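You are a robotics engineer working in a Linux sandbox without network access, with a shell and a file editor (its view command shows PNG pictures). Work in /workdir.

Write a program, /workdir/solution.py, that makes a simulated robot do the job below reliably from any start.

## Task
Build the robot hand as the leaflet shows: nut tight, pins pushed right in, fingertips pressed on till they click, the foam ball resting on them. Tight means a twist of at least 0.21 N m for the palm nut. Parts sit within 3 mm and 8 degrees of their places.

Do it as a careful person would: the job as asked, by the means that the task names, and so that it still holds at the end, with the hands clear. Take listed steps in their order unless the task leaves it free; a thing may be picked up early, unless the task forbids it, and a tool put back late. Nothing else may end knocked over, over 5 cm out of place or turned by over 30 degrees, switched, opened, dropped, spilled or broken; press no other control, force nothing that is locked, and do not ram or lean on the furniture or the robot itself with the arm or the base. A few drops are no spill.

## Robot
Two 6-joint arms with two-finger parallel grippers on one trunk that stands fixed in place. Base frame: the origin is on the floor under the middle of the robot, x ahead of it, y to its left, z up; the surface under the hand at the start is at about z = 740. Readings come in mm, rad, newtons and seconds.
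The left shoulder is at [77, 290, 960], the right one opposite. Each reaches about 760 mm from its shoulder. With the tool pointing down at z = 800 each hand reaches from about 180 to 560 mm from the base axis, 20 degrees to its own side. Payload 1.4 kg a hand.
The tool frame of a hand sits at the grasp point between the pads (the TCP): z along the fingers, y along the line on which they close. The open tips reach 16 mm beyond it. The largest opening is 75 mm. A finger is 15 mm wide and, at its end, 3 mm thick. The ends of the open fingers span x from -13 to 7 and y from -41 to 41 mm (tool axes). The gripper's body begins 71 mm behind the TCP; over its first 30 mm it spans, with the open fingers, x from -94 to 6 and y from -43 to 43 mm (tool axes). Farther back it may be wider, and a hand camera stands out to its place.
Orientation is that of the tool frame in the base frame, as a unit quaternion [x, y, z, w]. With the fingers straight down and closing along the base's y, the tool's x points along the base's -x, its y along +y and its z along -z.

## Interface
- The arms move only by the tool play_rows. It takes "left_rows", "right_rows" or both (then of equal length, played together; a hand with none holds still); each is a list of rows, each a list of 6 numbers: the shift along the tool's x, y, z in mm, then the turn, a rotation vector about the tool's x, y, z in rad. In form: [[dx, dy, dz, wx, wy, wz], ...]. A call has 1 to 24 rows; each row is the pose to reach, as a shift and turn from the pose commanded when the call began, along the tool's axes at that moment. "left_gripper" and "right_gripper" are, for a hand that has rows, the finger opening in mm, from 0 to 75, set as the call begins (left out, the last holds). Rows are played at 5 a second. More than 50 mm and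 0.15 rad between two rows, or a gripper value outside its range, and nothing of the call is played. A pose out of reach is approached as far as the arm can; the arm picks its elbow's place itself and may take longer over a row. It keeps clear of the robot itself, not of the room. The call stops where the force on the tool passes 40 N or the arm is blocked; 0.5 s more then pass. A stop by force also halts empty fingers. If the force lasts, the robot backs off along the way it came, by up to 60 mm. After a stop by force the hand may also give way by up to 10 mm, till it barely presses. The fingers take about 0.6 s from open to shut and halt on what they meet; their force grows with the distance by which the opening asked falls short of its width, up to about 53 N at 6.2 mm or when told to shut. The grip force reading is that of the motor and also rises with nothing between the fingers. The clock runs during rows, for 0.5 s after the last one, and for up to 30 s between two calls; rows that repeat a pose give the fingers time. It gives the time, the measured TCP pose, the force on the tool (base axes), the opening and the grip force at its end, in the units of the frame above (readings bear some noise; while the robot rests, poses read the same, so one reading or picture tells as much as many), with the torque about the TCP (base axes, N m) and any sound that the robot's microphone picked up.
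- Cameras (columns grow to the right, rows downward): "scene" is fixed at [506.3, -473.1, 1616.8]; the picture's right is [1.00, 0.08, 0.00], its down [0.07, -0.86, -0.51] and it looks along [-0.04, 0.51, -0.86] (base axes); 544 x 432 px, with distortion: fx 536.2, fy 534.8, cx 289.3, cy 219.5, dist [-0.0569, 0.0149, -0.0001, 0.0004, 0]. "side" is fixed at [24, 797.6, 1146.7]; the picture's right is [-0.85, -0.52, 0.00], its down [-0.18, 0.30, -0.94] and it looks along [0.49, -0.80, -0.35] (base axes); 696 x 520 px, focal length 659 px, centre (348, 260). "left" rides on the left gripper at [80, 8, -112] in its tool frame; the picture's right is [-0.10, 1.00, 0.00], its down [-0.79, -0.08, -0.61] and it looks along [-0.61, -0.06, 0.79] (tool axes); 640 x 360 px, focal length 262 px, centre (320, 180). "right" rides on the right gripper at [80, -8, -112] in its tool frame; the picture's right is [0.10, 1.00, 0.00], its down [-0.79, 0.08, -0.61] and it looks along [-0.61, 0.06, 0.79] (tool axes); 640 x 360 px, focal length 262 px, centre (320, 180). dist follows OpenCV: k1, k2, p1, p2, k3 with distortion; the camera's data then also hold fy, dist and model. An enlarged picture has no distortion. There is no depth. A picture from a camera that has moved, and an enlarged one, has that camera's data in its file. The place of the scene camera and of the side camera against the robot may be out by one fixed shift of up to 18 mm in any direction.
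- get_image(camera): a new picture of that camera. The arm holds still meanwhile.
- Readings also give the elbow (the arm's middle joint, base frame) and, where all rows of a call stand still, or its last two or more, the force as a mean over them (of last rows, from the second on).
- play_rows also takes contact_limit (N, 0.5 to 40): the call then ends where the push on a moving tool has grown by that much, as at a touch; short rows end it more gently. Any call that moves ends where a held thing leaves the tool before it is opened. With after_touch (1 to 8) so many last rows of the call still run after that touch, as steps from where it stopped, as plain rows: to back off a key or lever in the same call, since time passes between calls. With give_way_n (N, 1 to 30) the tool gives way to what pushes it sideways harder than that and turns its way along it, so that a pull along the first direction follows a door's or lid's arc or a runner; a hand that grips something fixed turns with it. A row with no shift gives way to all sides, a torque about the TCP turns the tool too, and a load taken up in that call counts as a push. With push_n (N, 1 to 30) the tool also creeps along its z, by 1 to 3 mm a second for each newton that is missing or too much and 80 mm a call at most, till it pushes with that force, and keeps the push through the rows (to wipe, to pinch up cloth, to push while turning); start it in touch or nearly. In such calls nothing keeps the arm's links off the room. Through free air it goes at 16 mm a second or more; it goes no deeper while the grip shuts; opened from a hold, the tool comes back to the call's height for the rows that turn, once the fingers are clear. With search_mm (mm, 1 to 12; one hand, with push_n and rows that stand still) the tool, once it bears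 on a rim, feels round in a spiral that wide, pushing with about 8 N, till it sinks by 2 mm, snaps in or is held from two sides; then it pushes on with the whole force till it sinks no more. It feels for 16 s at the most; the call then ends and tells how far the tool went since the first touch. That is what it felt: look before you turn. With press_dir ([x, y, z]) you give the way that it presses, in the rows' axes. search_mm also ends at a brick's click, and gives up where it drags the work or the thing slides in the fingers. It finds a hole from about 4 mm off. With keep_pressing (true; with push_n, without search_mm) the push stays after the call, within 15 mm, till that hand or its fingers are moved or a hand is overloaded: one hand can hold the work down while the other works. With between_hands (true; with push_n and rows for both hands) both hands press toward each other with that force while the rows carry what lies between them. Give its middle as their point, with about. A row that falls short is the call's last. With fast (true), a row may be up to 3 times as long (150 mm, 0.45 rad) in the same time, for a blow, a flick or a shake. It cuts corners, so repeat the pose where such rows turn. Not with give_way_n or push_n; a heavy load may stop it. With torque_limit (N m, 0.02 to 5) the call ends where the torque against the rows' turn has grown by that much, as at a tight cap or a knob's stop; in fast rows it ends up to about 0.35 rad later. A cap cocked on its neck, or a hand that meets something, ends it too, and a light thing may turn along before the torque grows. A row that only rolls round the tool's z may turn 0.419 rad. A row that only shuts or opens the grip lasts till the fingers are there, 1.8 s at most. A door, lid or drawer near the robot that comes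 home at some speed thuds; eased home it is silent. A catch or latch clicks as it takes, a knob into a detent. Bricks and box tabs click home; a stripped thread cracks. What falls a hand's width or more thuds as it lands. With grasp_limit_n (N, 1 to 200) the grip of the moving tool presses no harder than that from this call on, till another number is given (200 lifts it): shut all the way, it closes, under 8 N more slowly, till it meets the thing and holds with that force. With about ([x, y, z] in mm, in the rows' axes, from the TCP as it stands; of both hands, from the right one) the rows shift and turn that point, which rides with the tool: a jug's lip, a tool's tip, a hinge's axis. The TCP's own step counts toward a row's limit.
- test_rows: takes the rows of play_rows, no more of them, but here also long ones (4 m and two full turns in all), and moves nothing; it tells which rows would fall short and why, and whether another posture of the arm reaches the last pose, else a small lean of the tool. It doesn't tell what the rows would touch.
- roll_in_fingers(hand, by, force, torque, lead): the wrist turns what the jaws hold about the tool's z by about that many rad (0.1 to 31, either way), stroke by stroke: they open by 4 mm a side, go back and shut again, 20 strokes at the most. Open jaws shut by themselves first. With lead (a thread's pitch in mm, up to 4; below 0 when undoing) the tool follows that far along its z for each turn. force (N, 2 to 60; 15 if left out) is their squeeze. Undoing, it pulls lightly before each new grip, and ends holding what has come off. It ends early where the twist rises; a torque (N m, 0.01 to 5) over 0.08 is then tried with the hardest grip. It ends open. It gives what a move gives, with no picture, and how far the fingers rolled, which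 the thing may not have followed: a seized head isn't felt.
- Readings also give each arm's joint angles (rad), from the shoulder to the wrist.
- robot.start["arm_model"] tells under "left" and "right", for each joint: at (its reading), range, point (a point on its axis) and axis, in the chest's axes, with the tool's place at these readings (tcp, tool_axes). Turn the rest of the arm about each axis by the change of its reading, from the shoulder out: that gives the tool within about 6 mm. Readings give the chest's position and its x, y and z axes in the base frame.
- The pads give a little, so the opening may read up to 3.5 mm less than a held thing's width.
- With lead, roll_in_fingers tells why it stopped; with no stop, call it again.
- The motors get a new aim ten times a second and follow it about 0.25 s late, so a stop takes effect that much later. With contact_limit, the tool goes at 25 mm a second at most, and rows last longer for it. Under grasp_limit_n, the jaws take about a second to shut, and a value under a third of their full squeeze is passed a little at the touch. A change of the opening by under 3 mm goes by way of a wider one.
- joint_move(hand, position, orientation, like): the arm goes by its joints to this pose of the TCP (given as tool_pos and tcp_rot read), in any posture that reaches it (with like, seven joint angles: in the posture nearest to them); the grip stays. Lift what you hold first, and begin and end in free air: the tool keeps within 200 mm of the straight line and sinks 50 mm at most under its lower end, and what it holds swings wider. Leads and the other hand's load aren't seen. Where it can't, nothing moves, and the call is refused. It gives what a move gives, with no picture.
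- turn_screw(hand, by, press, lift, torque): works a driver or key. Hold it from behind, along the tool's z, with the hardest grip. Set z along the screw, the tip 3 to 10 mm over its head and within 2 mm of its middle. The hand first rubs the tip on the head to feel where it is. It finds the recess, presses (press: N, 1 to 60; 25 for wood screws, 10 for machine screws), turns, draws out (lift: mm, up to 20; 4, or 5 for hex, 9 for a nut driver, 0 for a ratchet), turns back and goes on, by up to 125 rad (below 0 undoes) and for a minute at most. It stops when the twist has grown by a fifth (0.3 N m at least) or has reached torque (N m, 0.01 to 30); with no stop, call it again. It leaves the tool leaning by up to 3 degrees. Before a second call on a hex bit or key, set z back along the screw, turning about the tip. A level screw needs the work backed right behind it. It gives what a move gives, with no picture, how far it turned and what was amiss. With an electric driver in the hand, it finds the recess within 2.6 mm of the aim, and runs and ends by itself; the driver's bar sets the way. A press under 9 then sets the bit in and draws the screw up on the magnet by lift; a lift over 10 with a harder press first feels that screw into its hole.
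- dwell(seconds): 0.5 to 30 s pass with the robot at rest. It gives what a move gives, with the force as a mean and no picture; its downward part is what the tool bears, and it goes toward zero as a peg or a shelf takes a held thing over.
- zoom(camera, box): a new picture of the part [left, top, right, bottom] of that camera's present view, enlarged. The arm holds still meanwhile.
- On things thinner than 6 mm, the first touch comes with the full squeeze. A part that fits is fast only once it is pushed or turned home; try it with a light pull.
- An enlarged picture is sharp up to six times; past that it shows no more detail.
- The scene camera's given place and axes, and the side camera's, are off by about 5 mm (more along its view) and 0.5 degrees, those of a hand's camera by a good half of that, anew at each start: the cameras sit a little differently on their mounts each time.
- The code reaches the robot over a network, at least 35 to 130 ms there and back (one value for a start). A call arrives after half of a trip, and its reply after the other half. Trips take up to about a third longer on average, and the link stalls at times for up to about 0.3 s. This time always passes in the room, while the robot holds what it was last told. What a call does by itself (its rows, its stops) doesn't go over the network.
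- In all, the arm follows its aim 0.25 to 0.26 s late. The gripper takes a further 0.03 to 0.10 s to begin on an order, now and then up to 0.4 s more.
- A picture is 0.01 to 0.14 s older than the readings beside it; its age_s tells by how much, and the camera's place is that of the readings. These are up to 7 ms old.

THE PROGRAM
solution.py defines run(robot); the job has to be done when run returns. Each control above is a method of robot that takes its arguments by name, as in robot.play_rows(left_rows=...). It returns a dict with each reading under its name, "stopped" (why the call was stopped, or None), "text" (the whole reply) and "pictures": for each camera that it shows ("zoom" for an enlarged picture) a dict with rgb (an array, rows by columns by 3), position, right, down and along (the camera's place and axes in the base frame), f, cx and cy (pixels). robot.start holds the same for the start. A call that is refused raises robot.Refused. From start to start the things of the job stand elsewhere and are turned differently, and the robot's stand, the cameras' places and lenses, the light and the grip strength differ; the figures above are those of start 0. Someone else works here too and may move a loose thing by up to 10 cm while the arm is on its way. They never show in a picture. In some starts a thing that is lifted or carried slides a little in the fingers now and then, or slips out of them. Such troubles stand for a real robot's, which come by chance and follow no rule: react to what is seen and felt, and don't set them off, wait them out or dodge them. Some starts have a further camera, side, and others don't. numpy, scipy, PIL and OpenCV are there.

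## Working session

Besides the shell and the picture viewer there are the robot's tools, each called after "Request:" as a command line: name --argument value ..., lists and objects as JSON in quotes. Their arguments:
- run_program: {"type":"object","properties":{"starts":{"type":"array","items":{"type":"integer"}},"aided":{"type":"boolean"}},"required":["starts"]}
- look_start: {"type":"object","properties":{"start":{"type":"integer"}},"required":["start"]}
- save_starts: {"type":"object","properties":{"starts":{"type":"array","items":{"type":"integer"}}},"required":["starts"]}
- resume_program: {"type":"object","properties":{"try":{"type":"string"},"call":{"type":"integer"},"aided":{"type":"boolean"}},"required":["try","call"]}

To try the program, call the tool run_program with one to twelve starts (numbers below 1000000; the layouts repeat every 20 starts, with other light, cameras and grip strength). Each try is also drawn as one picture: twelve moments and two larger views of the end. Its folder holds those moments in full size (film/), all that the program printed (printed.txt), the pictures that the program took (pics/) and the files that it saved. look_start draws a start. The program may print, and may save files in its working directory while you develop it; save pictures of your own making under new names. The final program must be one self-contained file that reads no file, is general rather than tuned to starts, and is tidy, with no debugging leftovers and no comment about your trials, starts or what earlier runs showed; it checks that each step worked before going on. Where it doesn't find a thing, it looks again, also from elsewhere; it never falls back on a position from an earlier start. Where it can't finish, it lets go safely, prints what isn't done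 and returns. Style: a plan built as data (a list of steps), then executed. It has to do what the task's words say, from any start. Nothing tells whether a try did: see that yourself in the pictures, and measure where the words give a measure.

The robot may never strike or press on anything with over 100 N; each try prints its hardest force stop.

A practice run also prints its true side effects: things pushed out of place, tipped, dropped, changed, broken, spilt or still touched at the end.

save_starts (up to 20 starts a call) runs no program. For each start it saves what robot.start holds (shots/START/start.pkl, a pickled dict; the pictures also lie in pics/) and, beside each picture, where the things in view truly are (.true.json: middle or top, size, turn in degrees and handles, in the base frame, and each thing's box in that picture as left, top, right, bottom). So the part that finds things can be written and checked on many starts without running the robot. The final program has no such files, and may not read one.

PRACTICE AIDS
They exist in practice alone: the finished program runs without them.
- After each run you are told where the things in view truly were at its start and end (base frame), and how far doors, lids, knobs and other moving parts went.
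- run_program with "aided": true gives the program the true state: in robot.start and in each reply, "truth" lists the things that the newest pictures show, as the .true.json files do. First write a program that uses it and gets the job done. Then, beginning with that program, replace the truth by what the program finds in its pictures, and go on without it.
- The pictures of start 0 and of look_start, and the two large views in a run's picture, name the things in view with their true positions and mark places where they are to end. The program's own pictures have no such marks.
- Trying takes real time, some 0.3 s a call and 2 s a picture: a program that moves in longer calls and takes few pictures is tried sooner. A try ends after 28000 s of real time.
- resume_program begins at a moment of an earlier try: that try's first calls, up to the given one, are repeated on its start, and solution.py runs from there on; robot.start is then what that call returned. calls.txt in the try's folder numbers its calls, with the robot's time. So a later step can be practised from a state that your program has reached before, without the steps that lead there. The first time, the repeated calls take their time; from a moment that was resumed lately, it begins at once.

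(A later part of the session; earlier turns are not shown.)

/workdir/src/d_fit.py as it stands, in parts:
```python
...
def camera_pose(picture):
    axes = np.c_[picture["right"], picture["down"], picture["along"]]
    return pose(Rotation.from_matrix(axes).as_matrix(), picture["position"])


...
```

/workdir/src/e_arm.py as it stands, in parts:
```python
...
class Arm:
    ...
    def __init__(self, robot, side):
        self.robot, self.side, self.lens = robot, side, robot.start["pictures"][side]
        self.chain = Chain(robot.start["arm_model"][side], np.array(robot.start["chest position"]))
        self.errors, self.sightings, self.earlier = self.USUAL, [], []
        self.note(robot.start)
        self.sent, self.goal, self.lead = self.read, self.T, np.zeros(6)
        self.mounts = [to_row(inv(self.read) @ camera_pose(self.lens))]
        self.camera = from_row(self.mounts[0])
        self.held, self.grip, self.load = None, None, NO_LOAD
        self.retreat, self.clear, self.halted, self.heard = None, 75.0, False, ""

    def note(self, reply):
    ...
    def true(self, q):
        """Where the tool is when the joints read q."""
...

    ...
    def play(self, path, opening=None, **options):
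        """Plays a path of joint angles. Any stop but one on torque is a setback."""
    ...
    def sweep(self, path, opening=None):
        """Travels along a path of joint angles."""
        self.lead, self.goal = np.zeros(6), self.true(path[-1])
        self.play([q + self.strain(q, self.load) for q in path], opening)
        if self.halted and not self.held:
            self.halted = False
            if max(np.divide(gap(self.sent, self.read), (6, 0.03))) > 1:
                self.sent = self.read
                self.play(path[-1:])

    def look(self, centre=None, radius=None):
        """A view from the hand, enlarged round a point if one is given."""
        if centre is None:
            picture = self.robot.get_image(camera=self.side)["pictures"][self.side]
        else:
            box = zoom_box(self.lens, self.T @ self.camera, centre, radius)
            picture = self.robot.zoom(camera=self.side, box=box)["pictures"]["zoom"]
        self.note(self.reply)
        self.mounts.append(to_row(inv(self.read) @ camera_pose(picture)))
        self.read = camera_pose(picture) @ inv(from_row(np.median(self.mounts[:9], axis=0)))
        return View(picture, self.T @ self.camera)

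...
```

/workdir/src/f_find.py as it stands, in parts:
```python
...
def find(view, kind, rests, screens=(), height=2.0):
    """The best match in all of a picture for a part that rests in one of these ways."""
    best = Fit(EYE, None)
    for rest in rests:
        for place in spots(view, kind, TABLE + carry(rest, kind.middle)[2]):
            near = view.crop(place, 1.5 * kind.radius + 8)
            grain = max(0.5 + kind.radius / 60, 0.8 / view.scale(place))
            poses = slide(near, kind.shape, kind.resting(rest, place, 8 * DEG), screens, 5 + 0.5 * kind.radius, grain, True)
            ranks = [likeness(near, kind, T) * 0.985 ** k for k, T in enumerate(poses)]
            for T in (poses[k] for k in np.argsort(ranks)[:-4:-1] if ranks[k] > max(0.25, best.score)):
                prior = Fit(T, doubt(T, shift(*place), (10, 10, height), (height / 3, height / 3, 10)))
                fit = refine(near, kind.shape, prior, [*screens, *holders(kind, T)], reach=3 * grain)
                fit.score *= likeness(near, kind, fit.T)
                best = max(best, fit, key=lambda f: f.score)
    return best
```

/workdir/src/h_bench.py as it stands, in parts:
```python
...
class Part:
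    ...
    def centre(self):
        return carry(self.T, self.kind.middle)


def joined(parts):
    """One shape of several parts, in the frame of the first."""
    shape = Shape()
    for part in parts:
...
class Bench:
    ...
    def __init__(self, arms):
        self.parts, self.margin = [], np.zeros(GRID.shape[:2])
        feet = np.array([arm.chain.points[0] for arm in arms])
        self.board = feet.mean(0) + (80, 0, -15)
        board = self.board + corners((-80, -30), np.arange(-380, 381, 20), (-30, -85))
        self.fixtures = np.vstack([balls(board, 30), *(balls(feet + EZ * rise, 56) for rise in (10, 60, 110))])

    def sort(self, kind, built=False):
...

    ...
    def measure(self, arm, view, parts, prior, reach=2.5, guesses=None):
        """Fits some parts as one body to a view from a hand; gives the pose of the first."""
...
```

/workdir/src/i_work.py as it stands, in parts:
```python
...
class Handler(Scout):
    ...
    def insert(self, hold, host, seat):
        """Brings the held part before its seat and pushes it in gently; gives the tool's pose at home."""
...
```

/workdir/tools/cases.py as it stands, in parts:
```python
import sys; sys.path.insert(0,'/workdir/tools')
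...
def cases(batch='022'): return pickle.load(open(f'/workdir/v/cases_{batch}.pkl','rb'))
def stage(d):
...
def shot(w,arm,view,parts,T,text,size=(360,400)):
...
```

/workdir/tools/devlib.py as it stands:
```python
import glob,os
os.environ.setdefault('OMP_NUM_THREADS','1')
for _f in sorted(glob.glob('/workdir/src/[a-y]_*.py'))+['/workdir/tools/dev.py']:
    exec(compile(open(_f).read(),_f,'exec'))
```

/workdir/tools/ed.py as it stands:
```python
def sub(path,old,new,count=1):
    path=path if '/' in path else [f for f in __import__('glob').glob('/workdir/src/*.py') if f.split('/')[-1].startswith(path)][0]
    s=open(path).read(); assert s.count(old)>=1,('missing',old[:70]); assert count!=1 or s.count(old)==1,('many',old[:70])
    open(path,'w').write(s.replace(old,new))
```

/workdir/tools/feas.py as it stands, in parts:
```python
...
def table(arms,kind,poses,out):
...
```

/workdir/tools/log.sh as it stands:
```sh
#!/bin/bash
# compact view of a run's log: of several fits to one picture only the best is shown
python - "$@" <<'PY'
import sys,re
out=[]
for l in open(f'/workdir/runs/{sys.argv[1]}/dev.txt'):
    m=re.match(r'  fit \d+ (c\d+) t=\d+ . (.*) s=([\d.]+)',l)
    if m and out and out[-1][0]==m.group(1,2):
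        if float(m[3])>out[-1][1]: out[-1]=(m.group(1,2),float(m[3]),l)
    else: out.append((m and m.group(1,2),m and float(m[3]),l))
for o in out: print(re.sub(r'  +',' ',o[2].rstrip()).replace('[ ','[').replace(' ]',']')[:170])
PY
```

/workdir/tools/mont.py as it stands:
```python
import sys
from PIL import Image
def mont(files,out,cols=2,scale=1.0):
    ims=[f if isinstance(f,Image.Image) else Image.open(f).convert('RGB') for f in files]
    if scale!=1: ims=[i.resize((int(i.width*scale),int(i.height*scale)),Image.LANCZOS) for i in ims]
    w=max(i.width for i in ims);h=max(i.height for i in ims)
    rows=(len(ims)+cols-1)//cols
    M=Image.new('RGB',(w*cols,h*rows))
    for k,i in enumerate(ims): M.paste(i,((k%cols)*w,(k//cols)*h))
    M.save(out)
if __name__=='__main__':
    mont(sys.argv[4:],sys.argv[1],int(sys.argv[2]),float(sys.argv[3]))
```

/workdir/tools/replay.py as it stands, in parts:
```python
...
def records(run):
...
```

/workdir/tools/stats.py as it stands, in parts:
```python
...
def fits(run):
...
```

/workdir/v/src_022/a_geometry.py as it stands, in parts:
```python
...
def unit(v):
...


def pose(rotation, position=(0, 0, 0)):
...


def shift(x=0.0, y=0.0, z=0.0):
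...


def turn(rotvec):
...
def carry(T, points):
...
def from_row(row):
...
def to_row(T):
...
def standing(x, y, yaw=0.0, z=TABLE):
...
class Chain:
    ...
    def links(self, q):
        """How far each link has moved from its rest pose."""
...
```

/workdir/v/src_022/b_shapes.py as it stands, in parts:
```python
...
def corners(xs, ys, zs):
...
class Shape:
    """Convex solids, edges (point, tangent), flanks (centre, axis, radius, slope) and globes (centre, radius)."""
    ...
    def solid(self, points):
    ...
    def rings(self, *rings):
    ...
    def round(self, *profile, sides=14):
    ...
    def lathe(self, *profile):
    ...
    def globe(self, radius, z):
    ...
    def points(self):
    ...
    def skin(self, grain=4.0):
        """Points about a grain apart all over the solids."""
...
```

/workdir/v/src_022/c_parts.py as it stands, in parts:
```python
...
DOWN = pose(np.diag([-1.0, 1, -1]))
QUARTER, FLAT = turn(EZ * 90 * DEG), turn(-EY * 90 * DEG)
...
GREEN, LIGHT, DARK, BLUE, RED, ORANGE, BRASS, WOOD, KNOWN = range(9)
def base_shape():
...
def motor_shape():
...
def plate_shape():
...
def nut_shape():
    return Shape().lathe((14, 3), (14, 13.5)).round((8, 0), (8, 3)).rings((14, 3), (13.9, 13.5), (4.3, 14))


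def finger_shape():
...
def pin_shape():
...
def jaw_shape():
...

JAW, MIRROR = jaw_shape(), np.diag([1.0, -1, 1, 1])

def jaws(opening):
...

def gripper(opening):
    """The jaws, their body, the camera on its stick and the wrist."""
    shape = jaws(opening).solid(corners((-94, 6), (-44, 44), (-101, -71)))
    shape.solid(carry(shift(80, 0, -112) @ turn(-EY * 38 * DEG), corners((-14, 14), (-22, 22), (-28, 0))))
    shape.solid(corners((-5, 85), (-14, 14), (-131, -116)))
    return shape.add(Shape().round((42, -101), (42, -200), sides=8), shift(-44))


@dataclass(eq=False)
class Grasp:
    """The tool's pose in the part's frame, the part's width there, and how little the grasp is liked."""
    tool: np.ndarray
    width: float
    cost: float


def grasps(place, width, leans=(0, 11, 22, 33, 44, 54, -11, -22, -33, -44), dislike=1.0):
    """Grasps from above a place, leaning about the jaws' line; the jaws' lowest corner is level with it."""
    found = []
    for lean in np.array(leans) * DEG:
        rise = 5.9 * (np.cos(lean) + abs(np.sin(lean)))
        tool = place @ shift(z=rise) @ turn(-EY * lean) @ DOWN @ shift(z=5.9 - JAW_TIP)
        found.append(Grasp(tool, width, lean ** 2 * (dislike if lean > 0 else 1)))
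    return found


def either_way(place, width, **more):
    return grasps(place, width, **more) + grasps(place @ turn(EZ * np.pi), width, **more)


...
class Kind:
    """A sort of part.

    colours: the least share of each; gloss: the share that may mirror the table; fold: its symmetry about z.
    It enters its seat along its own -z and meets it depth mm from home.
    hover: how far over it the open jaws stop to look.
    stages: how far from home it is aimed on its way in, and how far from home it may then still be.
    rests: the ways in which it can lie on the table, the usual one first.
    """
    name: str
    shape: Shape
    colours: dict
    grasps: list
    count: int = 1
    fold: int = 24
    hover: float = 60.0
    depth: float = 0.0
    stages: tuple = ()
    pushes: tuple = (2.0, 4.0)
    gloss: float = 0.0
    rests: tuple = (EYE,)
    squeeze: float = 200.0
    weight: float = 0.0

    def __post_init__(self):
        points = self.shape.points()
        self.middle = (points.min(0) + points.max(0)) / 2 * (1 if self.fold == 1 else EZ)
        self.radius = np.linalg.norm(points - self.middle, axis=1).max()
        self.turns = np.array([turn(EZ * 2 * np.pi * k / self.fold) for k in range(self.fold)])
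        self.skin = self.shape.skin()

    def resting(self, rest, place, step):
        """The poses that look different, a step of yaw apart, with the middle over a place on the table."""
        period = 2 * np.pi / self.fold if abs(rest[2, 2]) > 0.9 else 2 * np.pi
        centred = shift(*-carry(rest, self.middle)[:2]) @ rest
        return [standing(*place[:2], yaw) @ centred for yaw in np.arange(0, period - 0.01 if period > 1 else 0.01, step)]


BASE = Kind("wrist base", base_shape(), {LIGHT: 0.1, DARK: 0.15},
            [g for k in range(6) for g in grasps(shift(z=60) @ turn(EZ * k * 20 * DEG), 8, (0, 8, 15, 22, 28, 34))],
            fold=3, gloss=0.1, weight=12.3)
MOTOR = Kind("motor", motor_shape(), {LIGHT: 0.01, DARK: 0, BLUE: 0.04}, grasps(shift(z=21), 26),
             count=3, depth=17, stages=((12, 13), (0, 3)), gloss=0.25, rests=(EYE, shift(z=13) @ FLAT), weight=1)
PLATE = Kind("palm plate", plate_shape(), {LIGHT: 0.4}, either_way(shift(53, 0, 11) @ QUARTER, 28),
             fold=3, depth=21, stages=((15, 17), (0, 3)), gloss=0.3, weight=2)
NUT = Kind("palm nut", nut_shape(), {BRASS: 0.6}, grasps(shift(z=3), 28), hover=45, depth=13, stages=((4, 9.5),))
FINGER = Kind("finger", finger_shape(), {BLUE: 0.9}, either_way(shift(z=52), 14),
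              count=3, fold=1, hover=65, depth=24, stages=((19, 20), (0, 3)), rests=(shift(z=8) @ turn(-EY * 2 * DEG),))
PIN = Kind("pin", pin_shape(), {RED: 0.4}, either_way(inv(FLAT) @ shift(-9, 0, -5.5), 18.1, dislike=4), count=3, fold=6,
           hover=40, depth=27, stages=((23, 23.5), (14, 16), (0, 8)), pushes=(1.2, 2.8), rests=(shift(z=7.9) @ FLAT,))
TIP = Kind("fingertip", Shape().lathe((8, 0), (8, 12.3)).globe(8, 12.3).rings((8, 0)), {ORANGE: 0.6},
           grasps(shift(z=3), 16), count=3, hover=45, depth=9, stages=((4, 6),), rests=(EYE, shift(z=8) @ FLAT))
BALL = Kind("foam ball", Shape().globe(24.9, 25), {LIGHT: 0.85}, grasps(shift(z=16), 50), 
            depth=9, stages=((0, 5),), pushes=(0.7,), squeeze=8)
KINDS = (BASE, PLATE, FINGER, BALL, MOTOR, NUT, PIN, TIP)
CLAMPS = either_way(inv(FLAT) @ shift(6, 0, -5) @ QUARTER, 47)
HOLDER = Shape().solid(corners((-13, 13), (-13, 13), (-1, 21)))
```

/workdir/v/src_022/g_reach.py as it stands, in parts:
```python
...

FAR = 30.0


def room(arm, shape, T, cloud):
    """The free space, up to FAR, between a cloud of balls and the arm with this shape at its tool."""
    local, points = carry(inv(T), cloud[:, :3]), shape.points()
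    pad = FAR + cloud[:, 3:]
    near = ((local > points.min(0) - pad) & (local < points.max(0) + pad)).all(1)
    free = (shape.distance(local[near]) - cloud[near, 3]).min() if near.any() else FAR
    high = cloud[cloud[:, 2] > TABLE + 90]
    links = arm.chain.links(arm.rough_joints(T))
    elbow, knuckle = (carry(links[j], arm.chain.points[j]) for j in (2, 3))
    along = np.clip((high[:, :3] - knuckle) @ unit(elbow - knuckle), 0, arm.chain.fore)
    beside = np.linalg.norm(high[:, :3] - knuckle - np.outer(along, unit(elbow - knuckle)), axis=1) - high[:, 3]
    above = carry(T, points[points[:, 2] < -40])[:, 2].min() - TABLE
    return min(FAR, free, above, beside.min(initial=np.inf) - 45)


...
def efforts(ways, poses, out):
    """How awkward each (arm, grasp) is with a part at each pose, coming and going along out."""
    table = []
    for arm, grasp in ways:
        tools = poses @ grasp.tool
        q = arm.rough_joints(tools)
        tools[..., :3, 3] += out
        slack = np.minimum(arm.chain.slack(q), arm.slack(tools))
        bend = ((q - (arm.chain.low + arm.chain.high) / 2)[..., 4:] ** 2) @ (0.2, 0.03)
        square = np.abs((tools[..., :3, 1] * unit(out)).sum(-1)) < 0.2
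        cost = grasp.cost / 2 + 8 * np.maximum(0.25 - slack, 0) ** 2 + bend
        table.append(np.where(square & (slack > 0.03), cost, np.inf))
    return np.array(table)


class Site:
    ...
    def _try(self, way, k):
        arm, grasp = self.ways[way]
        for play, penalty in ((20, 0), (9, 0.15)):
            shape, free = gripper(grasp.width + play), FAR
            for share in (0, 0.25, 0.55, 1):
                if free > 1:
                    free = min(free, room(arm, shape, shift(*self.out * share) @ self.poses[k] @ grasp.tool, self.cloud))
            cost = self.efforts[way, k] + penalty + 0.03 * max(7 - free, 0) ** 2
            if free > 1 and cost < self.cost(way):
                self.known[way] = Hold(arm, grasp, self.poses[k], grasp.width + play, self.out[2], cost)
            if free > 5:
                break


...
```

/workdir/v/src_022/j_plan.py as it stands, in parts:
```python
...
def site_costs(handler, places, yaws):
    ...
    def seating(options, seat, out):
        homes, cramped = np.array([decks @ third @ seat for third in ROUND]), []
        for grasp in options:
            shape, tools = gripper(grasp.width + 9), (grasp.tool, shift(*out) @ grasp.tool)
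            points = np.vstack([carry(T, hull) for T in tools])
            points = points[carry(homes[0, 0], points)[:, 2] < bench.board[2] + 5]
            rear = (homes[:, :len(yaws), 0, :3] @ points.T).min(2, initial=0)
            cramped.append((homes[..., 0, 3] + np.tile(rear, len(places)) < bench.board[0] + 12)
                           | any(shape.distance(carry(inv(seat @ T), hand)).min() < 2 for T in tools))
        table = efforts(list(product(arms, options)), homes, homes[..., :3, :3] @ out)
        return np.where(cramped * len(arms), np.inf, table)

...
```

```bash
cd /workdir && cat > /tmp/t.py <<'E'
import sys; sys.path.insert(0,'/workdir/tools')
from cases import *
ims=[]
for d in cases():
    if d['tag'] in('36:214','36:231','36:233','36:234','39:127','39:129','39:130','39:132','39:134','39:136'):
        b=[p for p in d['all'] if p.kind is BASE][0]; print(d['tag'],d['parts'][0].kind.name,rd(b.T))
    if d['tag'] in('36:232','39:130','39:132','39:134'):
        w,arm,view=stage(d); P=d['prior']; f=w.bench.measure(arm,view,d['parts'],Fit(P.T,P.doubt*9),20); print(d['tag'],f.score,f.length,rd(f.T),rd(P.T)); ims.append(shot(w,arm,view,d['parts'],d['fit'].T,d['tag'],(700,420)))
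mont(ims,'/workdir/v/m.png',2,0.8)
E
python /tmp/t.py; tools/log.sh 022_start39 | grep -E "fit 1(2[5-9]|3[0-8]) |c2[5-8][0-9] aim" | cut -c1-140; cat tools/dry.py tools/dryall.sh
```

```text
36:214 wrist base [ 350.1  113.1  739.     0.3    0.2 -131.1]
36:231 finger [ 349.   112.6  739.8    0.2    0.2 -131.2]
36:232 0.5248294647227376 66.43138546113747 [ 341.8  104.4  730.1   -0.7   -0.4 -131.3] [ 348.9  112.4  740.    -0.    -0.  -131.2]
36:233 finger [ 349.8  112.4  739.4   -0.3    0.  -131.4]
36:234 finger [ 349.8  112.4  739.4   -0.3    0.  -131.4]
39:127 motor [310.6 111.3 740.4  -0.1  -0.  -62.6]
39:129 motor [310.6 111.3 740.4  -0.1  -0.  -62.6]
39:130 wrist base [310.6 111.3 740.4  -0.1  -0.  -62.6]
39:130 0.6397456659507708 865.1981825824689 [316.2 105.9 744.7   0.2  -1.2 -63.1] [310.6 111.3 740.    0.    0.  -62.6]
39:132 wrist base [316.2 105.9 744.6   0.1  -1.1 -63.1]
39:132 0.6510174269916984 769.9933416458525 [310.  111.  740.2   0.3  -0.2 -63.1] [316.2 105.9 744.6   0.1  -1.1 -63.1]
39:134 wrist base [316.2 105.9 744.6   0.1  -1.1 -63.1]
39:134 0.6743842858130207 868.5971607621625 [311.4 111.  741.7   0.1  -0.5 -63. ] [315.5 106.3 740.    0.    0.  -63.1]
39:136 wrist base [311.4 111.  741.6   0.1  -0.5 -63. ]
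 fit 125 c232 t=341 l motor s=0.66 n=375 d=[-14.7 1.4 -7.8] r=[0.4 1.9 -11.3] z=-9.2 tilt=[2.1 -0.1]
 fit 126 c235 t=344 l motor s=0.12 n=376 d=[0.9 1.2 4.4] r=[-0.3 -0.3 -3.8] z=-4.8 tilt=[1.9 0.1]
 fit 127 c245 t=356 l motor s=0.69 n=374 d=[4. -2.7 -0.2] r=[-0.1 0.4 3.6] z=0.2 tilt=[-0.3 0.2]
 fit 128 c248 t=358 l motor s=0.71 n=378 d=[0.2 -0.6 -0.4] r=[0.2 -0.1 -2.] z=-0.3 tilt=[-0.4 0.]
 fit 129 c255 t=367 l motor* s=0.73 n=274 d=[-0.9 0. 0.1] r=[-0.2 -0.4 -0.] z=73.7 tilt=[1. -0.2]
 fit 130 c256 t=367 l wrist base+2 s=0.64 n=245 d=[4.8 -5. 4.6] r=[-0.4 -1. -0.5] z=4.6 tilt=[-1. 0.4]
 fit 131 c259 t=369 l motor* s=0.74 n=275 d=[-0.2 -0.5 0.5] r=[0.1 0. -0.] z=64.4 tilt=[-0.9 0.3]
 fit 132 c260 t=369 l wrist base+2 s=0.14 n=260 d=[0.3 0.9 -1.2] r=[0.2 -0.2 0.] z=3.4 tilt=[-1.2 0.3]
 press c269 aim 12 False at 13.5 side=[0.2 0.2 0.] push 4.0 F=[-0.3, 1.5, 8.8]
 fit 133 c271 t=388 l motor* s=0.73 n=276 d=[0.1 -0.5 0.7] r=[-0.1 -0. 0.] z=71.4 tilt=[-0.6 0.2]
 fit 134 c272 t=388 l wrist base+2 s=0.68 n=280 d=[-4.5 4.9 1.6] r=[-0.1 -0.5 0.2] z=1.6 tilt=[-0.5 0.1]
 fit 135 c274 t=389 l motor* s=0.72 n=277 d=[0.4 0.1 0.5] r=[-0. -0.1 -0.] z=61.7 tilt=[-0.9 0.2]
 fit 136 c275 t=389 l wrist base+2 s=0.68 n=265 d=[-0.7 0.9 -1.3] r=[0.2 0.2 0.1] z=0.4 tilt=[-0.3 -0.1]
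 press c281 aim 12 True at 9.0 side=[-0.8 -0. -0.] push 2.0 F=[-1.0, -0.2, -0.1]
 press c283 aim 0 True at -0.1 side=[-0.3 0.4 -0.] push 2.0 F=[-1.2, 0.5, 2.4]
 fit 137 c285 t=398 l motor* s=0.81 n=208 d=[0.2 -0.5 0.1] r=[-0.1 -0.1 0.] z=30.2 tilt=[-0. -0.1]
 fit 138 c290 t=405 l wrist base+2 s=0.66 n=364 d=[-0.7 0.1 0.3] r=[-0.1 -0. 0.3] z=0.3 tilt=[-0. 0.1]
"""kinematic dry run of the plan: perfect arm, perfect sight"""
import sys; sys.path.insert(0,'/workdir/tools')
import devlib
from feas import *
class Fake:
    class Refused(Exception): pass
    def __init__(s,k): s.start=Rb(k).start; s.r=dict(s.start); s.n=0; s.rows=0; s.turned=0; s.looks=0; s.cmd={}
    def play_rows(s,**k):
        s.n+=1; r=s.r=dict(s.r); r['stopped']=None; r['text']=r['heard']='click'
        side='left' if 'left_rows' in k else 'right'; s.rows+=len(k[side+'_rows'])
        T=s.cmd[side]=s.cmd.get(side,pose(Rotation.from_quat(r[side+'_tcp_rot']).as_matrix(),r[side+'_tool_pos']))@from_row(np.array(k[side+'_rows'][-1]))
        arm=s.w.arms[side=='right']; q=arm.chain.inverse(T); S=T
        if np.isnan(q).any() or (q<arm.chain.low).any() or (q>arm.chain.high).any(): print('   command out of reach',q.round(2).tolist(),s.w.todo[0].text)
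        q0=q
        for _ in range(6): q0=q-arm.strain(q0,arm.load)
        T=arm.chain.forward(q0)
        if gap(S,T)[1]>.2: print('   lag',gap(S,T))
        r[side+'_tcp_rot']=Rotation.from_matrix(T[:3,:3]).as_quat(); r[side+'_tool_pos']=T[:3,3]; r['clock']=s.rows*.2+s.n*.6
        g=k.get(side+'_gripper')
        if g is not None: r[side+'_grip_width']=g if g else s.w.way[1].width-1
        if 'torque_limit' in k: s.turned+=.14*len(k[side+'_rows'])
        r[side+'_torque']=[0,0,0.6 if s.turned>10 else 0.05]
        return r
def look(self,centre=None,radius=None): self.robot.looks=getattr(self.robot,'looks',0)+1; return None
Arm.look=look
Bench.measure=lambda self,arm,view,parts,prior,*a,**k:Fit(prior.T,prior.doubt,.9,100)
Scout.calibrate=lambda s,a:None
def dry(k,verbose=False,bench=None):
    r=Fake(k); w=r.w=Builder(r,make_plan()); w.todo=w.todo[1:]
    w.bench=bench or pickle.load(open(f'/workdir/v/bench_{k}.pkl','rb'))
    devlib.LOGF[0]=sys.stdout if verbose else open(f'/workdir/v/dry_{k}.txt','w')
    w.ATTEMPTS=1
    t0=time.time(); sb=w.work()
    print(k,'left',len(w.todo),'calls',r.n,'looks',r.looks,'t',round(r.r['clock']),'cpu',round(time.time()-t0),flush=True)
    w.robot=None
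    for a in w.arms: a.robot=None
    pickle.dump(w,open(f'/workdir/v/end_{k}.pkl','wb'))
    if sb: import traceback; print('   ',' < '.join(f.name for f in traceback.extract_tb(sb.__traceback__)[::-1]))
if __name__=='__main__':
    for k in sys.argv[1:]: dry(int(k),len(sys.argv)==2)
cd /workdir; ks=($(ls v/bench_*.pkl | sed 's/[^0-9]//g' | sort -n)); n=${#ks[@]}
(python tools/dry.py ${ks[@]:0:n/2} > v/d1.txt 2>&1 & python tools/dry.py ${ks[@]:n/2} > v/d2.txt 2>&1; wait); cat v/d1.txt v/d2.txt | grep -v '^ *[~^]*$' | cut -c1-150 | uniq -c | tail -${1:-60}
```

View /workdir/v/m.png

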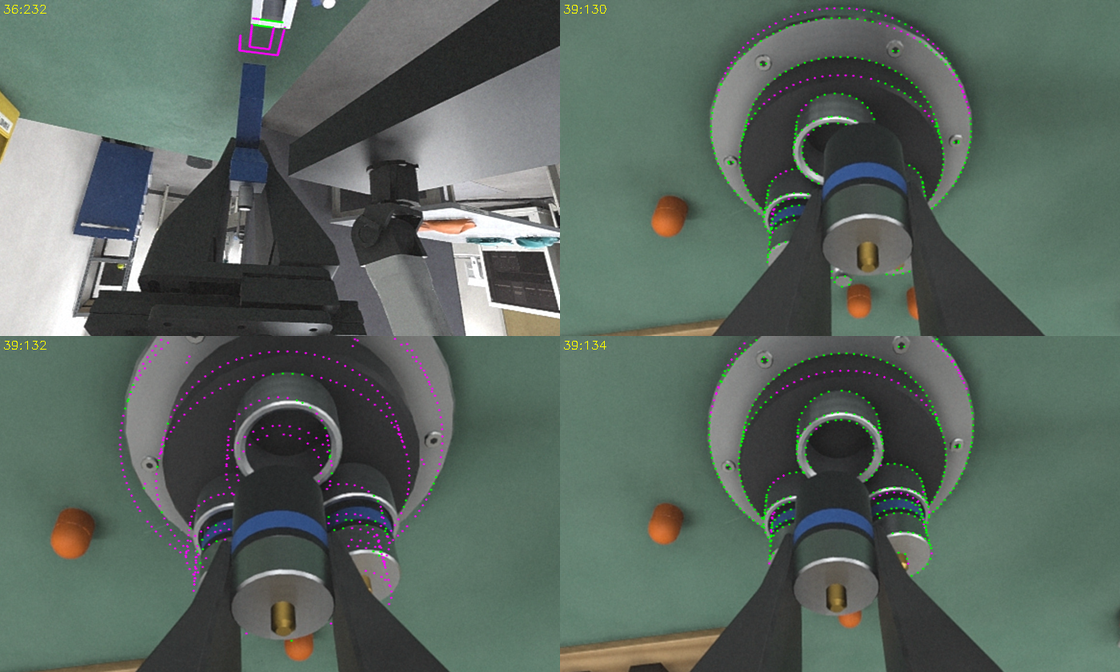

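```bash
cd /workdir && cat > tools/poses.py <<'E'
import sys; sys.path.insert(0,'/workdir/tools')
from replay import *
np.set_printoptions(precision=1)
start,rec=records(sys.argv[1]); side=sys.argv[2]
def P(r): return pose(Rotation.from_quat(r[side+'_tcp_rot']).as_matrix(),r[side+'_tool_pos'])
m0=inv(P(start))@camera_pose(start['pictures'][side]); m0[:3,3]=(80,-7.83 if side=='right' else 7.83,-111.6)
last=cmd=P(start)
for n,(name,k,r) in rec.items():
    if side+'_tool_pos' in r: last=P(r)
    if side+'_rows' in k: rows=[cmd@from_row(np.array(x)) for x in k[side+'_rows']]; cmd=rows[-1]
    if int(sys.argv[3])<=n<=int(sys.argv[4]):
        if r['pictures'] and k.get('camera')==side:
            p=next(iter(r['pictures'].values())); T=camera_pose(p)@inv(m0); print(n,name,T[:3,3],(T-last)[:3,3],rd(T@inv(last))[3:],p.get('age_s'))
        elif side+'_rows' in k: print(n,name,last[:3,3],'lag',(last-cmd)[:3,3],rd(last@inv(cmd))[3:],r['clock'],len(rows),[round(gap(a,b)[0]) for a,b in zip(rows,rows[1:])][-5:],r[side+'_joint angles'],r[side+'_wrist_force'])
E
python tools/poses.py 022_start39 left 229 235; python tools/poses.py 022_start39 left 253 260;  python tools/poses.py 022_start36 right 436 441; tools/log.sh 022_start37 | grep -B3 "not where" | cut -c1-120;  tools/log.sh 022_start35 | grep -B3 -m1 "not where" | cut -c1-120; tools/log.sh 022_start34 | grep -B3 -m1 "not where" | cut -c1-120
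```

```text
229 play_rows [313.3 173.5 866.7] lag [ 0.1  0.6 -1.4] [0.4 0.5 0.2] 337.1 10 [7, 7, 5, 3, 1] [0.061, 0.243, 0.0, 2.196, 0.625, 0.911, 0.248] [0.3, 0.8, -0.5]
230 zoom [313.8 173.4 866.6] [ 0.5 -0.1 -0.1] [-0.  -0.2  0.1] 0.122
231 play_rows [546.6 230.4 837.5] lag [2.3 0.6 3.7] [-0.1 -0.4  0.4] 341.3 11 [32, 28, 18, 13, 3] [0.129, 1.122, 0.0, 0.665, 1.25, 1.539, 0.019] [3.2, 0.0, 0.4]
232 zoom [547.1 230.2 837.5] [ 0.5 -0.2  0. ] [-0.2 -0.2  0.1] 0.121
233 play_rows [531.4 235.2 789.2] lag [1.1 3.6 4.6] [ 0.1 -0.7  0.7] 342.9 5 [10, 10, 10, 10] [0.133, 1.098, 0.0, 0.906, 1.068, 1.515, -0.169] [0.3, -0.7, 0.1]
234 play_rows [529.5 232.8 783.8] lag [0.1 3.6 2.4] [ 0.1 -0.1  0.1] 343.8 1 [] [0.138, 1.121, 0.0, 0.883, 1.086, 1.51, -0.18] [-4.0, 0.2, 0.4]
235 zoom [529.7 232.3 783.7] [ 0.2 -0.5 -0.1] [-0.1 -0.1  0. ] 0.133
253 play_rows [548.4 228.3 825.8] lag [-2.2  2.2 -9. ] [0.4 1.  0. ] 363.7 4 [11, 11, 11] [0.14, 1.173, 0.0, 0.613, 1.267, 1.557, 0.024] [2.9, 1.0, -2.0]
254 play_rows [285.4 125.2 848.8] lag [-8.4  7.6 -4.6] [ 0.6  1.6 -0.1] 367.1 14 [34, 34, 24, 14, 3] [0.618, 0.281, 0.0, 2.037, 0.791, 1.642, 0.581] [-1.9, 1.0, -1.2]
255 zoom [285.5 125.1 848.4] [ 0.1 -0.1 -0.4] [-0.  -0.   0.1] 0.133
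256 zoom [285.3 125.1 848.4] [-0.1 -0.1 -0.4] [-0.  -0.   0.1] 0.113
257 play_rows [299.  113.6 841.2] lag [0.1 0.6 1.5] [-0.2  0.2 -0.1] 368.3 2 [8] [0.625, 0.321, 0.0, 2.011, 0.74, 1.648, 0.588] [0.0, 0.1, -0.3]
258 play_rows [298.6 114.3 838. ] lag [0.1 1.2 0.4] [-0.   0.3 -0. ] 369.1 1 [] [0.628, 0.33, 0.0, 2.012, 0.735, 1.656, 0.59] [0.3, 0.3, -0.3]
259 zoom [298.6 113.7 837.9] [-0.  -0.6 -0.1] [ 0.  -0.  -0.1] 0.131
260 zoom [298.6 113.7 837.9] [-0.  -0.6 -0.1] [-0.  -0.  -0.1] 0.111
436 play_rows [578.3 -48.  886.4] lag [-1.5 -1.3 -6.9] [-0.1  0.7 -0.2] 677.7 5 [10, 10, 10, 10] [0.515, 0.852, 0.0, 1.08, 0.604, 1.937, 0.628] [0.2, 1.0, -1.2]
437 play_rows [323.3 173.3 956. ] lag [ 1.6 -1.6  0.4] [-0.4  0.3 -0.3] 682.9 22 [26, 22, 29, 14, 4] [0.979, 0.787, 0.0, 0.888, 0.977, 1.119, -0.763] [2.8, 3.3, 0.2]
438 zoom [324.  174.5 956.3] [0.7 1.2 0.3] [-0.1  0.   0.1] 0.038
439 zoom [324.6 176.  959.2] [1.3 2.7 3.2] [ 0.3 -0.3  0.1] 0.035
440 play_rows [322.5 174.6 956.6] lag [ 0.8 -0.2  1. ] [-0.3  0.4 -0.2] 684.0 1 [] [0.983, 0.787, 0.0, 0.887, 0.977, 1.119, -0.763] [1.3, 3.0, 1.2]
441 play_rows [ 290.1   48.9 1020.1] lag [ 0.3  0.2 -0.5] [0.1 0.5 0.4] 687.3 13 [16, 16, 13, 6, 2] [0.974, 0.576, 0.0, 0.902, 1.417, 1.555, 0.072] [0.4, 1.3, 0.3]
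 inspect palm plate -0.31
=== saved after put the palm plate on the wrist base t=436 cpu=48 330
 fit 176 c332 t=441 l palm nut s=0.15 n=180 d=[15.2 -41. 1.1] r=[2.8 -0.8 4.3] z=0.1 tilt=[-1.1 -3.4]
!!! setback the palm nut is not where it was sight < reach_for < pick < g < fetch < mount < work
 inspect motor 0.24
=== saved after put the first motor on the wrist base t=304 cpu=40 188
 fit 109 c190 t=308 l motor s=0.00 n=373 d=[0.3 0.2 0.] r=[0.1 -0.1 -0.1] z=1.3 tilt=[-0.4 -1.2]
!!! setback the motor is not where it was sight < reach_for < pick < g < fetch < mount < work
=== saved after take the arms' bearings t=91 cpu=25 51
=== saved after count the parts t=91 cpu=25 51
 fit 40 c56 t=109 l pin s=0.02 n=209 d=[2. -0.7 0.2] r=[-0.1 -0. 4.] z=6.6 tilt=[-55.8 13.2]
!!! setback the pin is not where it was sight < reach_for < pick < g < put_aside < set_base < workException ignored on flushing sys.stdout:
BrokenPipeError: [Errno 32] Broken pipe
```

```bash
cd /workdir && cat > tools/lagstat.py <<'E'
import sys; sys.path.insert(0,'/workdir/tools')
from replay import *
from stats import fits
rows=[]
for run in sorted(glob.glob(f'/workdir/runs/{sys.argv[1]}_*')):
    start,rec=records(run.split('/')[-1]); info={}
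    for side in ('left','right'):
        def P(r): return pose(Rotation.from_quat(r[side+'_tcp_rot']).as_matrix(),r[side+'_tool_pos'])
        m0=inv(P(start))@camera_pose(start['pictures'][side]); m0[:3,3]=(80,-7.83 if side=='right' else 7.83,-111.6)
        cmd=P(start); last=None
        for n,(name,k,r) in rec.items():
            if side+'_rows' in k:
                R=[cmd]+[cmd@from_row(np.array(x)) for x in k[side+'_rows']]; cmd=P(r) if r['stopped'] else R[-1]; last=r; v=max(gap(a,b)[0] for a,b in zip(R,R[1:])); way=(R[-1]-R[max(0,len(R)-5)])[:3,3]; dur=r['clock']-clock-.2*(len(R)-1) if n>1 else 0
            if 'clock' in r: clock=r['clock']
            if r['pictures'] and k.get('camera')==side and last:
                p=next(iter(r['pictures'].values())); T=camera_pose(p)@inv(m0); info[n]=((P(last)-cmd)[:3,3],(T-P(last))[:3,3],p['age_s'],v,way,dur)
    F=[f for f in fits(run) if 'c' in f and not f['name'].endswith('*') and f['c'] in info]
    for a,b in zip(F,F[1:]):
        if info[a['c']][3]>20 and info[b['c']][3]<15 and a['s']>.5 and b['c']-a['c']<7 and b['c']>a['c']: rows.append((run[-2:],a['c'],a['name'],b['d'],b['s'],*info[a['c']],info[b['c']][0]))
rows.sort(key=lambda r:-np.linalg.norm(r[3])-10*(r[4]<.4)-.3*np.linalg.norm(r[5]))
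for r in rows[:22]: print(r[0],r[1],r[2][:8],'next d',r[3],r[4],'lag',r[5],'moved',r[6],'age',r[7],'way',unit(r[9]),'extra s %.1f'%r[10])
X=np.array([r[5]-r[11] for r in rows if r[4]>.4]); Y=np.array([r[3] for r in rows if r[4]>.4]); print(len(rows),'slope',(X*Y).sum(0)/(X*X).sum(0)*100,'%', np.abs(Y).mean(0),np.abs(X).mean(0))
E
python tools/lagstat.py 022
```

```text
39 232 motor next d [0.9 1.2 4.4] 0.12 lag [2.3 0.6 3.7] moved [ 0.5 -0.2  0. ] age 0.121 way [ 0.6  0.3 -0.7] extra s 2.0
39 256 wrist ba next d [ 0.3  0.9 -1.2] 0.14 lag [-8.4  7.6 -4.6] moved [-0.1 -0.1 -0.4] age 0.113 way [-0.6  0.  -0.8] extra s 0.6
34 550 finger next d [ 2.7 -2.4  0.9] 0.72 lag [-2.8  2.3  4.5] moved [ 0.9 -2.   0.9] age 0.037 way [-0.1 -0.  -1. ] extra s 0.6
35 352 palm nut next d [ 1.9 -1.5 -0.7] 0.77 lag [ 3.9 -1.9  7.9] moved [ 0.1 -0.5 -1. ] age 0.032 way [-0.   0.1 -1. ] extra s 3.0
36 397 finger next d [ 0.5  0.2 -2.3] 0.71 lag [ 1.3 -0.  -8.5] moved [ 0.1  0.6 -0. ] age 0.038 way [-0.1 -0.  -1. ] extra s 0.6
39 121 wrist ba next d [-1.3 -0.4 -1.3] 0.77 lag [-7.7  2.7 -5.5] moved [-1.2 -0.3 -0.8] age 0.102 way [-1.  -0.2 -0.1] extra s 0.8
24 546 pin next d [1.8 1.  1.5] 0.67 lag [ 2.2 -1.9  5.7] moved [-0.2 -0.  -0.5] age 0.041 way [-0.  0. -1.] extra s 5.0
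37 342 palm nut next d [-2.2  0.2  1.6] 0.65 lag [1.8 0.3 4.9] moved [ 0.2 -0.2 -0.2] age 0.036 way [-0.  0. -1.] extra s 1.7
24 619 wrist ba next d [ 1.   0.4 -2.8] 0.65 lag [ 2.2 -0.4  3.5] moved [ 0.5 -0.5 -0.3] age 0.051 way [-0.  0. -1.] extra s 0.6
33 833 fingerti next d [-0.3 -0.4  0.7] 0.87 lag [ 0.1 -2.3 10.9] moved [-0.3 -0.2 -0.7] age 0.023 way [-0.1  0.1 -1. ] extra s 0.6
37 381 palm nut next d [-2.2 -0.2  0.5] 0.7 lag [ 2.5 -0.2  5.6] moved [0.5 1.6 0.3] age 0.021 way [-0.1 -0.  -1. ] extra s 0.6
38 752 fingerti next d [0.8 1.8 0.5] 0.88 lag [ 0.9 -1.1  6.7] moved [-0.2 -0.4 -0.6] age 0.045 way [-0.  0. -1.] extra s 1.4
35 45 wrist ba next d [-1.7 -0.6  1.7] 0.7 lag [0.9 0.  5. ] moved [-1.4  0.7  0.5] age 0.027 way [-0.  0. -1.] extra s 1.0
34 644 pin next d [ 1.2 -0.8 -0.2] 0.66 lag [-4.   4.   5.6] moved [-0.2 -1.3  0.4] age 0.025 way [-0.1 -0.1 -1. ] extra s 0.6
24 776 fingerti next d [-0.2  0.   2.8] 0.87 lag [1.8 0.7 2.8] moved [-0.4 -0.4 -0.6] age 0.032 way [-0.1  0.1 -1. ] extra s 0.7
33 845 wrist ba next d [-1.3 -0.1  0.4] 0.7 lag [-1.4 -0.5  7.8] moved [ 0.2 -0.4 -0.4] age 0.047 way [-0.7 -0.7  0. ] extra s 0.6
38 543 wrist ba next d [ 0.7  0.2 -2.6] 0.65 lag [-0.8 -1.2  3.2] moved [-1.1 -0.5 -0.8] age 0.051 way [-0. -0. -1.] extra s 0.6
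24 471 wrist ba next d [ 1.8 -0.9 -0.5] 0.73 lag [-0.5 -1.5 -5.2] moved [0.1 0.6 0.6] age 0.03 way [-0.9  0.5 -0. ] extra s 0.6
36 426 finger next d [ 0.   0.2 -1.2] 0.66 lag [ 1.8 -0.3  8. ] moved [0.4 0.6 0.1] age 0.022 way [-0. -0. -1.] extra s 1.7
36 239 palm nut next d [ 0.7 -1.8  0.3] 0.69 lag [ 1.6 -2.3  4.7] moved [-1.1  0.2 -1.4] age 0.039 way [ 0.   0.1 -1. ] extra s 2.8
38 490 wrist ba next d [ 0.8 -0.3 -0.9] 0.79 lag [ 0.1 -0.9 -7.7] moved [ 0.2  0.4 -0.4] age 0.031 way [-0.8 -0.6  0. ] extra s 0.8
24 743 fingerti next d [-0.6  0.4  1.7] 0.87 lag [5.1 1.5 1.2] moved [-1.1  0.6 -0.4] age 0.05 way [-0.1 -0.1 -1. ] extra s 0.5
302 slope [5.4 5.5 6. ] % [0.5 0.5 0.5] [1.  1.  2.3]
```

```bash
cd /workdir && cat > /tmp/e.py <<'E'
import sys,re; sys.path.insert(0,'tools')
from ed import sub
# ---- arm
sub('e_','''        self.mounts = [to_row(inv(self.read) @ camera_pose(self.lens))]
        self.camera = from_row(self.mounts[0])
        self.held, self.grip, self.load = None, None, NO_LOAD
        self.retreat, self.clear, self.halted, self.heard = None, 75.0, False, ""
''','''        self.stalk, self.mounts = np.array([80, 7.85 * np.sign(self.chain.foot[1]), -111.6]), []
        self.camera = pose((inv(self.read) @ camera_pose(self.lens))[:3, :3], self.stalk)
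        self.held, self.grip, self.origin, self.load = None, None, None, NO_LOAD
        self.retreat, self.clear, self.halted, self.swaying, self.heard = None, 75.0, False, False, ""
''')
sub('e_','''        self.lead, self.goal = np.zeros(6), self.true(path[-1])
''','''        self.lead, self.goal, self.swaying = np.zeros(6), self.true(path[-1]), True
''')
sub('e_','''        if centre is None:
            picture''','''        self.calm()
        if centre is None:
            picture''')
sub('e_','''    def look(self, centre=None''','''    def calm(self):
        """Stands still till the soft arm has stopped swaying."""
        for _ in range(3 * self.swaying):
            before, self.swaying = self.read, False
            self.play([])
            if gap(before, self.read)[0] < 2:
                break

    def look(self, centre=None''')
sub('e_','''        self.mounts.append(to_row(inv(self.read) @ camera_pose(picture)))
        self.read = camera_pose(picture) @ inv(from_row(np.median(self.mounts[:9], axis=0)))
''','''        given = camera_pose(picture)
        self.mounts.append(np.r_[given[:3, 3] - carry(self.read, self.stalk), to_row(inv(self.read) @ given)[3:]])
        offset, twist = np.split(np.median(self.mounts, axis=0), 2)
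        self.read = shift(*-offset) @ given @ turn(-twist) @ shift(*-self.stalk)
''')
# ---- parts
sub('c_','''def gripper(opening):
    """The jaws, their body, the camera on its stick and the wrist."""
    shape = jaws(opening).solid(corners((-94, 6), (-44, 44), (-101, -71)))
    shape.solid(carry(shift(80, 0, -112) @ turn(-EY * 38 * DEG), corners((-14, 14), (-22, 22), (-28, 0))))
    shape.solid(corners((-5, 85), (-14, 14), (-131, -116)))
    return shape.add(Shape().round((42, -101), (42, -200), sides=8), shift(-44))
''','''def gripper(opening):
    return jaws(opening).add(WRIST)
''')
sub('c_','''JAW, MIRROR = jaw_shape(), np.diag''','''def wrist_shape():
    """The gripper's body, the camera on its stick and the wrist."""
    shape = Shape().solid(corners((-94, 6), (-44, 44), (-101, -71))).solid(corners((-5, 85), (-14, 14), (-131, -116)))
    shape.solid(carry(shift(80, 0, -112) @ turn(-EY * 38 * DEG), corners((-14, 14), (-22, 22), (-28, 0))))
    return shape.add(Shape().round((42, -101), (42, -200), sides=8), shift(-44))


JAW, WRIST, MIRROR = jaw_shape(), wrist_shape(), np.diag''')
sub('c_','''    """The tool's pose in the part's frame, the part's width there, and how little the grasp is liked."""
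    tool: np.ndarray
    width: float
    cost: float
''','''    """The tool's pose in the part's frame, the part's width there, and how little the grasp is liked.

    The jaws come and go square to their closing line, except in a skew grasp, which they leave along their own axis.
    """
    tool: np.ndarray
    width: float
    cost: float
    skew: bool = False
''')
sub('c_','(dislike if lean > 0 else 1)','(dislike if lean > 0 else 2)')
sub('c_','''@dataclass(eq=False)
class Kind:''','''@dataclass(eq=False)
class Rest:
    """A way in which a part can lie on the table, and the grasps that take it from there."""
    T: np.ndarray
    grasps: list


def fallen(T, place, width, **more):
    return Rest(T, either_way(inv(T) @ place, width, **more))


def fallen_finger(side):
    """A finger on its flat side is taken by the middle link."""
    flat = turn(EX * side * 90 * DEG)
    place = shift(5, 0, 37) @ turn(-EY * 65 * DEG) @ inv(flat) @ shift(z=-5)
    options = grasps(place, 13.5, (-52, -44, -33, -22, -11)) + grasps(place @ shift(-2) @ turn(EZ * np.pi), 13.5, (-11,))
    return Rest(shift(z=7.2) @ flat, [replace(grasp, cost=0, skew=True) for grasp in options])


@dataclass(eq=False)
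class Kind:''')
sub('c_','''    grasps: list
    count: int = 1''','''    rests: list
    count: int = 1''')
sub('c_','''    rests: tuple = (EYE,)
''','''    nudge: float = 1.2
''')
sub('c_','''    rests: the ways in which it can lie on the table, the usual one first.
''','''    pushes: the forces (N) that it is pushed in with; nudge: how far the aim is moved after a miss.
    rests: the usual one comes first, and each is a quarter turn from the one before.
''')
sub('c_','''        self.skin = self.shape.skin()

    def resting(self, rest, place, step):
        """The poses that look different, a step of yaw apart, with the middle over a place on the table."""
        period = 2 * np.pi / self.fold if abs(rest[2, 2]) > 0.9 else 2 * np.pi
        centred = shift(*-carry(rest, self.middle)[:2]) @ rest
''','''        self.skin, self.grasps = self.shape.skin(), self.rests[0].grasps

    def rest(self, T):
        return max(self.rests, key=lambda rest: rest.T[2, :3] @ T[2, :3])

    def resting(self, rest, place, step):
        """The poses that look different, a step of yaw apart, with the middle over a place on the table."""
        period = 2 * np.pi / self.fold if abs(rest.T[2, 2]) > 0.9 else 2 * np.pi
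        centred = shift(*-carry(rest.T, self.middle)[:2]) @ rest.T
''')
s=open('src/c_parts.py').read(); a=s.index('BASE = Kind('); b=s.index('KINDS = ')
s=s[:a]+'''BASE = Kind("wrist base", base_shape(), {LIGHT: 0.1, DARK: 0.15},
            [Rest(EYE, [g for k in range(6) for g in grasps(standing(0, 0, k * 20 * DEG, 60), 8, (0, 8, 15, 22, 28, 34))])],
            fold=3, gloss=0.1, weight=12.3)
MOTOR = Kind("motor", motor_shape(), {LIGHT: 0.01, DARK: 0, BLUE: 0.04},
             [Rest(EYE, grasps(shift(z=21), 26)), fallen(shift(z=13) @ FLAT, shift(-29, 0, 5.5), 26)],
             count=3, depth=17, stages=((12, 13), (0, 3)), gloss=0.25, weight=1)
PLATE = Kind("palm plate", plate_shape(), {LIGHT: 0.4}, [Rest(EYE, either_way(shift(53, 0, 11) @ QUARTER, 28))],
             fold=3, depth=21, stages=((15, 17), (0, 3)), gloss=0.3, weight=2)
NUT = Kind("palm nut", nut_shape(), {BRASS: 0.6},
           [Rest(EYE, grasps(shift(z=3), 28)), fallen(shift(z=14) @ FLAT, shift(-10.5, 0, 6.5), 28),
            fallen(shift(z=13.7) @ DOWN, shift(z=2), 28)],
           hover=45, depth=13, stages=((4, 9.5),))
FINGER = Kind("finger", finger_shape(), {BLUE: 0.85},
              [Rest(shift(z=8) @ turn(-EY * 2 * DEG), either_way(shift(z=52), 14)), fallen_finger(1), fallen_finger(-1)],
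              count=3, fold=1, hover=65, depth=24, stages=((19, 20), (0, 3)), nudge=2.5)
PIN = Kind("pin", pin_shape(), {RED: 0.4},
           [fallen(shift(z=7.9) @ FLAT, shift(-9, 0, 2.4), 18.1, dislike=4), fallen(shift(z=15.9) @ DOWN, shift(z=2), 18.1)],
           count=3, fold=6, hover=40, depth=27, stages=((23, 23.5), (14, 16), (0, 8)), pushes=(1.2, 2.8))
TIP = Kind("fingertip", Shape().lathe((8, 0), (8, 12.3)).globe(8, 12.3).rings((8, 0)), {ORANGE: 0.6},
           [Rest(EYE, grasps(shift(z=3), 16)), fallen(shift(z=8) @ FLAT, shift(-10.5, 0, 2), 16)],
           count=3, hover=45, depth=9, stages=((4, 6),))
BALL = Kind("foam ball", Shape().globe(24.9, 25), {LIGHT: 0.85}, [Rest(EYE, grasps(shift(z=16), 50))],
            depth=9, stages=((0, 5),), pushes=(0.7,), squeeze=8)
'''+s[b:]; open('src/c_parts.py','w').write(s)
sub('c_','''    return Shape().lathe((14, 3), (14, 13.5)).round((8, 0), (8, 3)).rings((14, 3), (13.9, 13.5), (4.3, 14))''','''    return Shape().lathe((14, 3), (14, 13.5)).lathe((8, 0), (8, 3)).rings((14, 3), (13.9, 13.5), (4.3, 14), (8, 0), (4.3, 0))''')
sub('f_','TABLE + carry(rest, kind.middle)[2]','TABLE + carry(rest.T, kind.middle)[2]')
# ---- reach
sub('g_','''        cost = grasp.cost / 2 + 8''','''        cost = grasp.cost / 2 + 8''')
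sub('g_','np.where(square & (slack > 0.03)','np.where((square | grasp.skew) & (slack > 0.03)')
sub('g_','shape, free = gripper(grasp.width + play), FAR','shape, free = gripper(grasp.width + play).add(jaws(grasp.width)), FAR')
sub('g_','''    return min(FAR, free, above, beside''','''    read = carry(links[-1] @ arm.chain.tool, points) - arm.chain.points[0] - BOARD
    before = np.maximum(read[:, 0], read[:, 2]).min() - 15
    return min(FAR, free, above, before, beside''')
sub('g_','FAR = 30.0\n','FAR = 30.0\nBOARD = np.array([80, 0, -15])\n')
sub('h_','feet.mean(0) + (80, 0, -15)','feet.mean(0) + BOARD')
sub('j_','< bench.board[0] + 12)','< bench.board[0] + 22)')
sub('h_','''        return carry(self.T, self.kind.middle)
''','''        return carry(self.T, self.kind.middle)

    @property
    def rest(self):
        return self.kind.rest(self.T)
''')
E
python /tmp/e.py; grep -n "nut" -i runs/002_start0/printed.txt | cut -c1-10; ls v | grep -i "nut\|leaf"
```

```text
20:{'stopp
22:{'stopp
```

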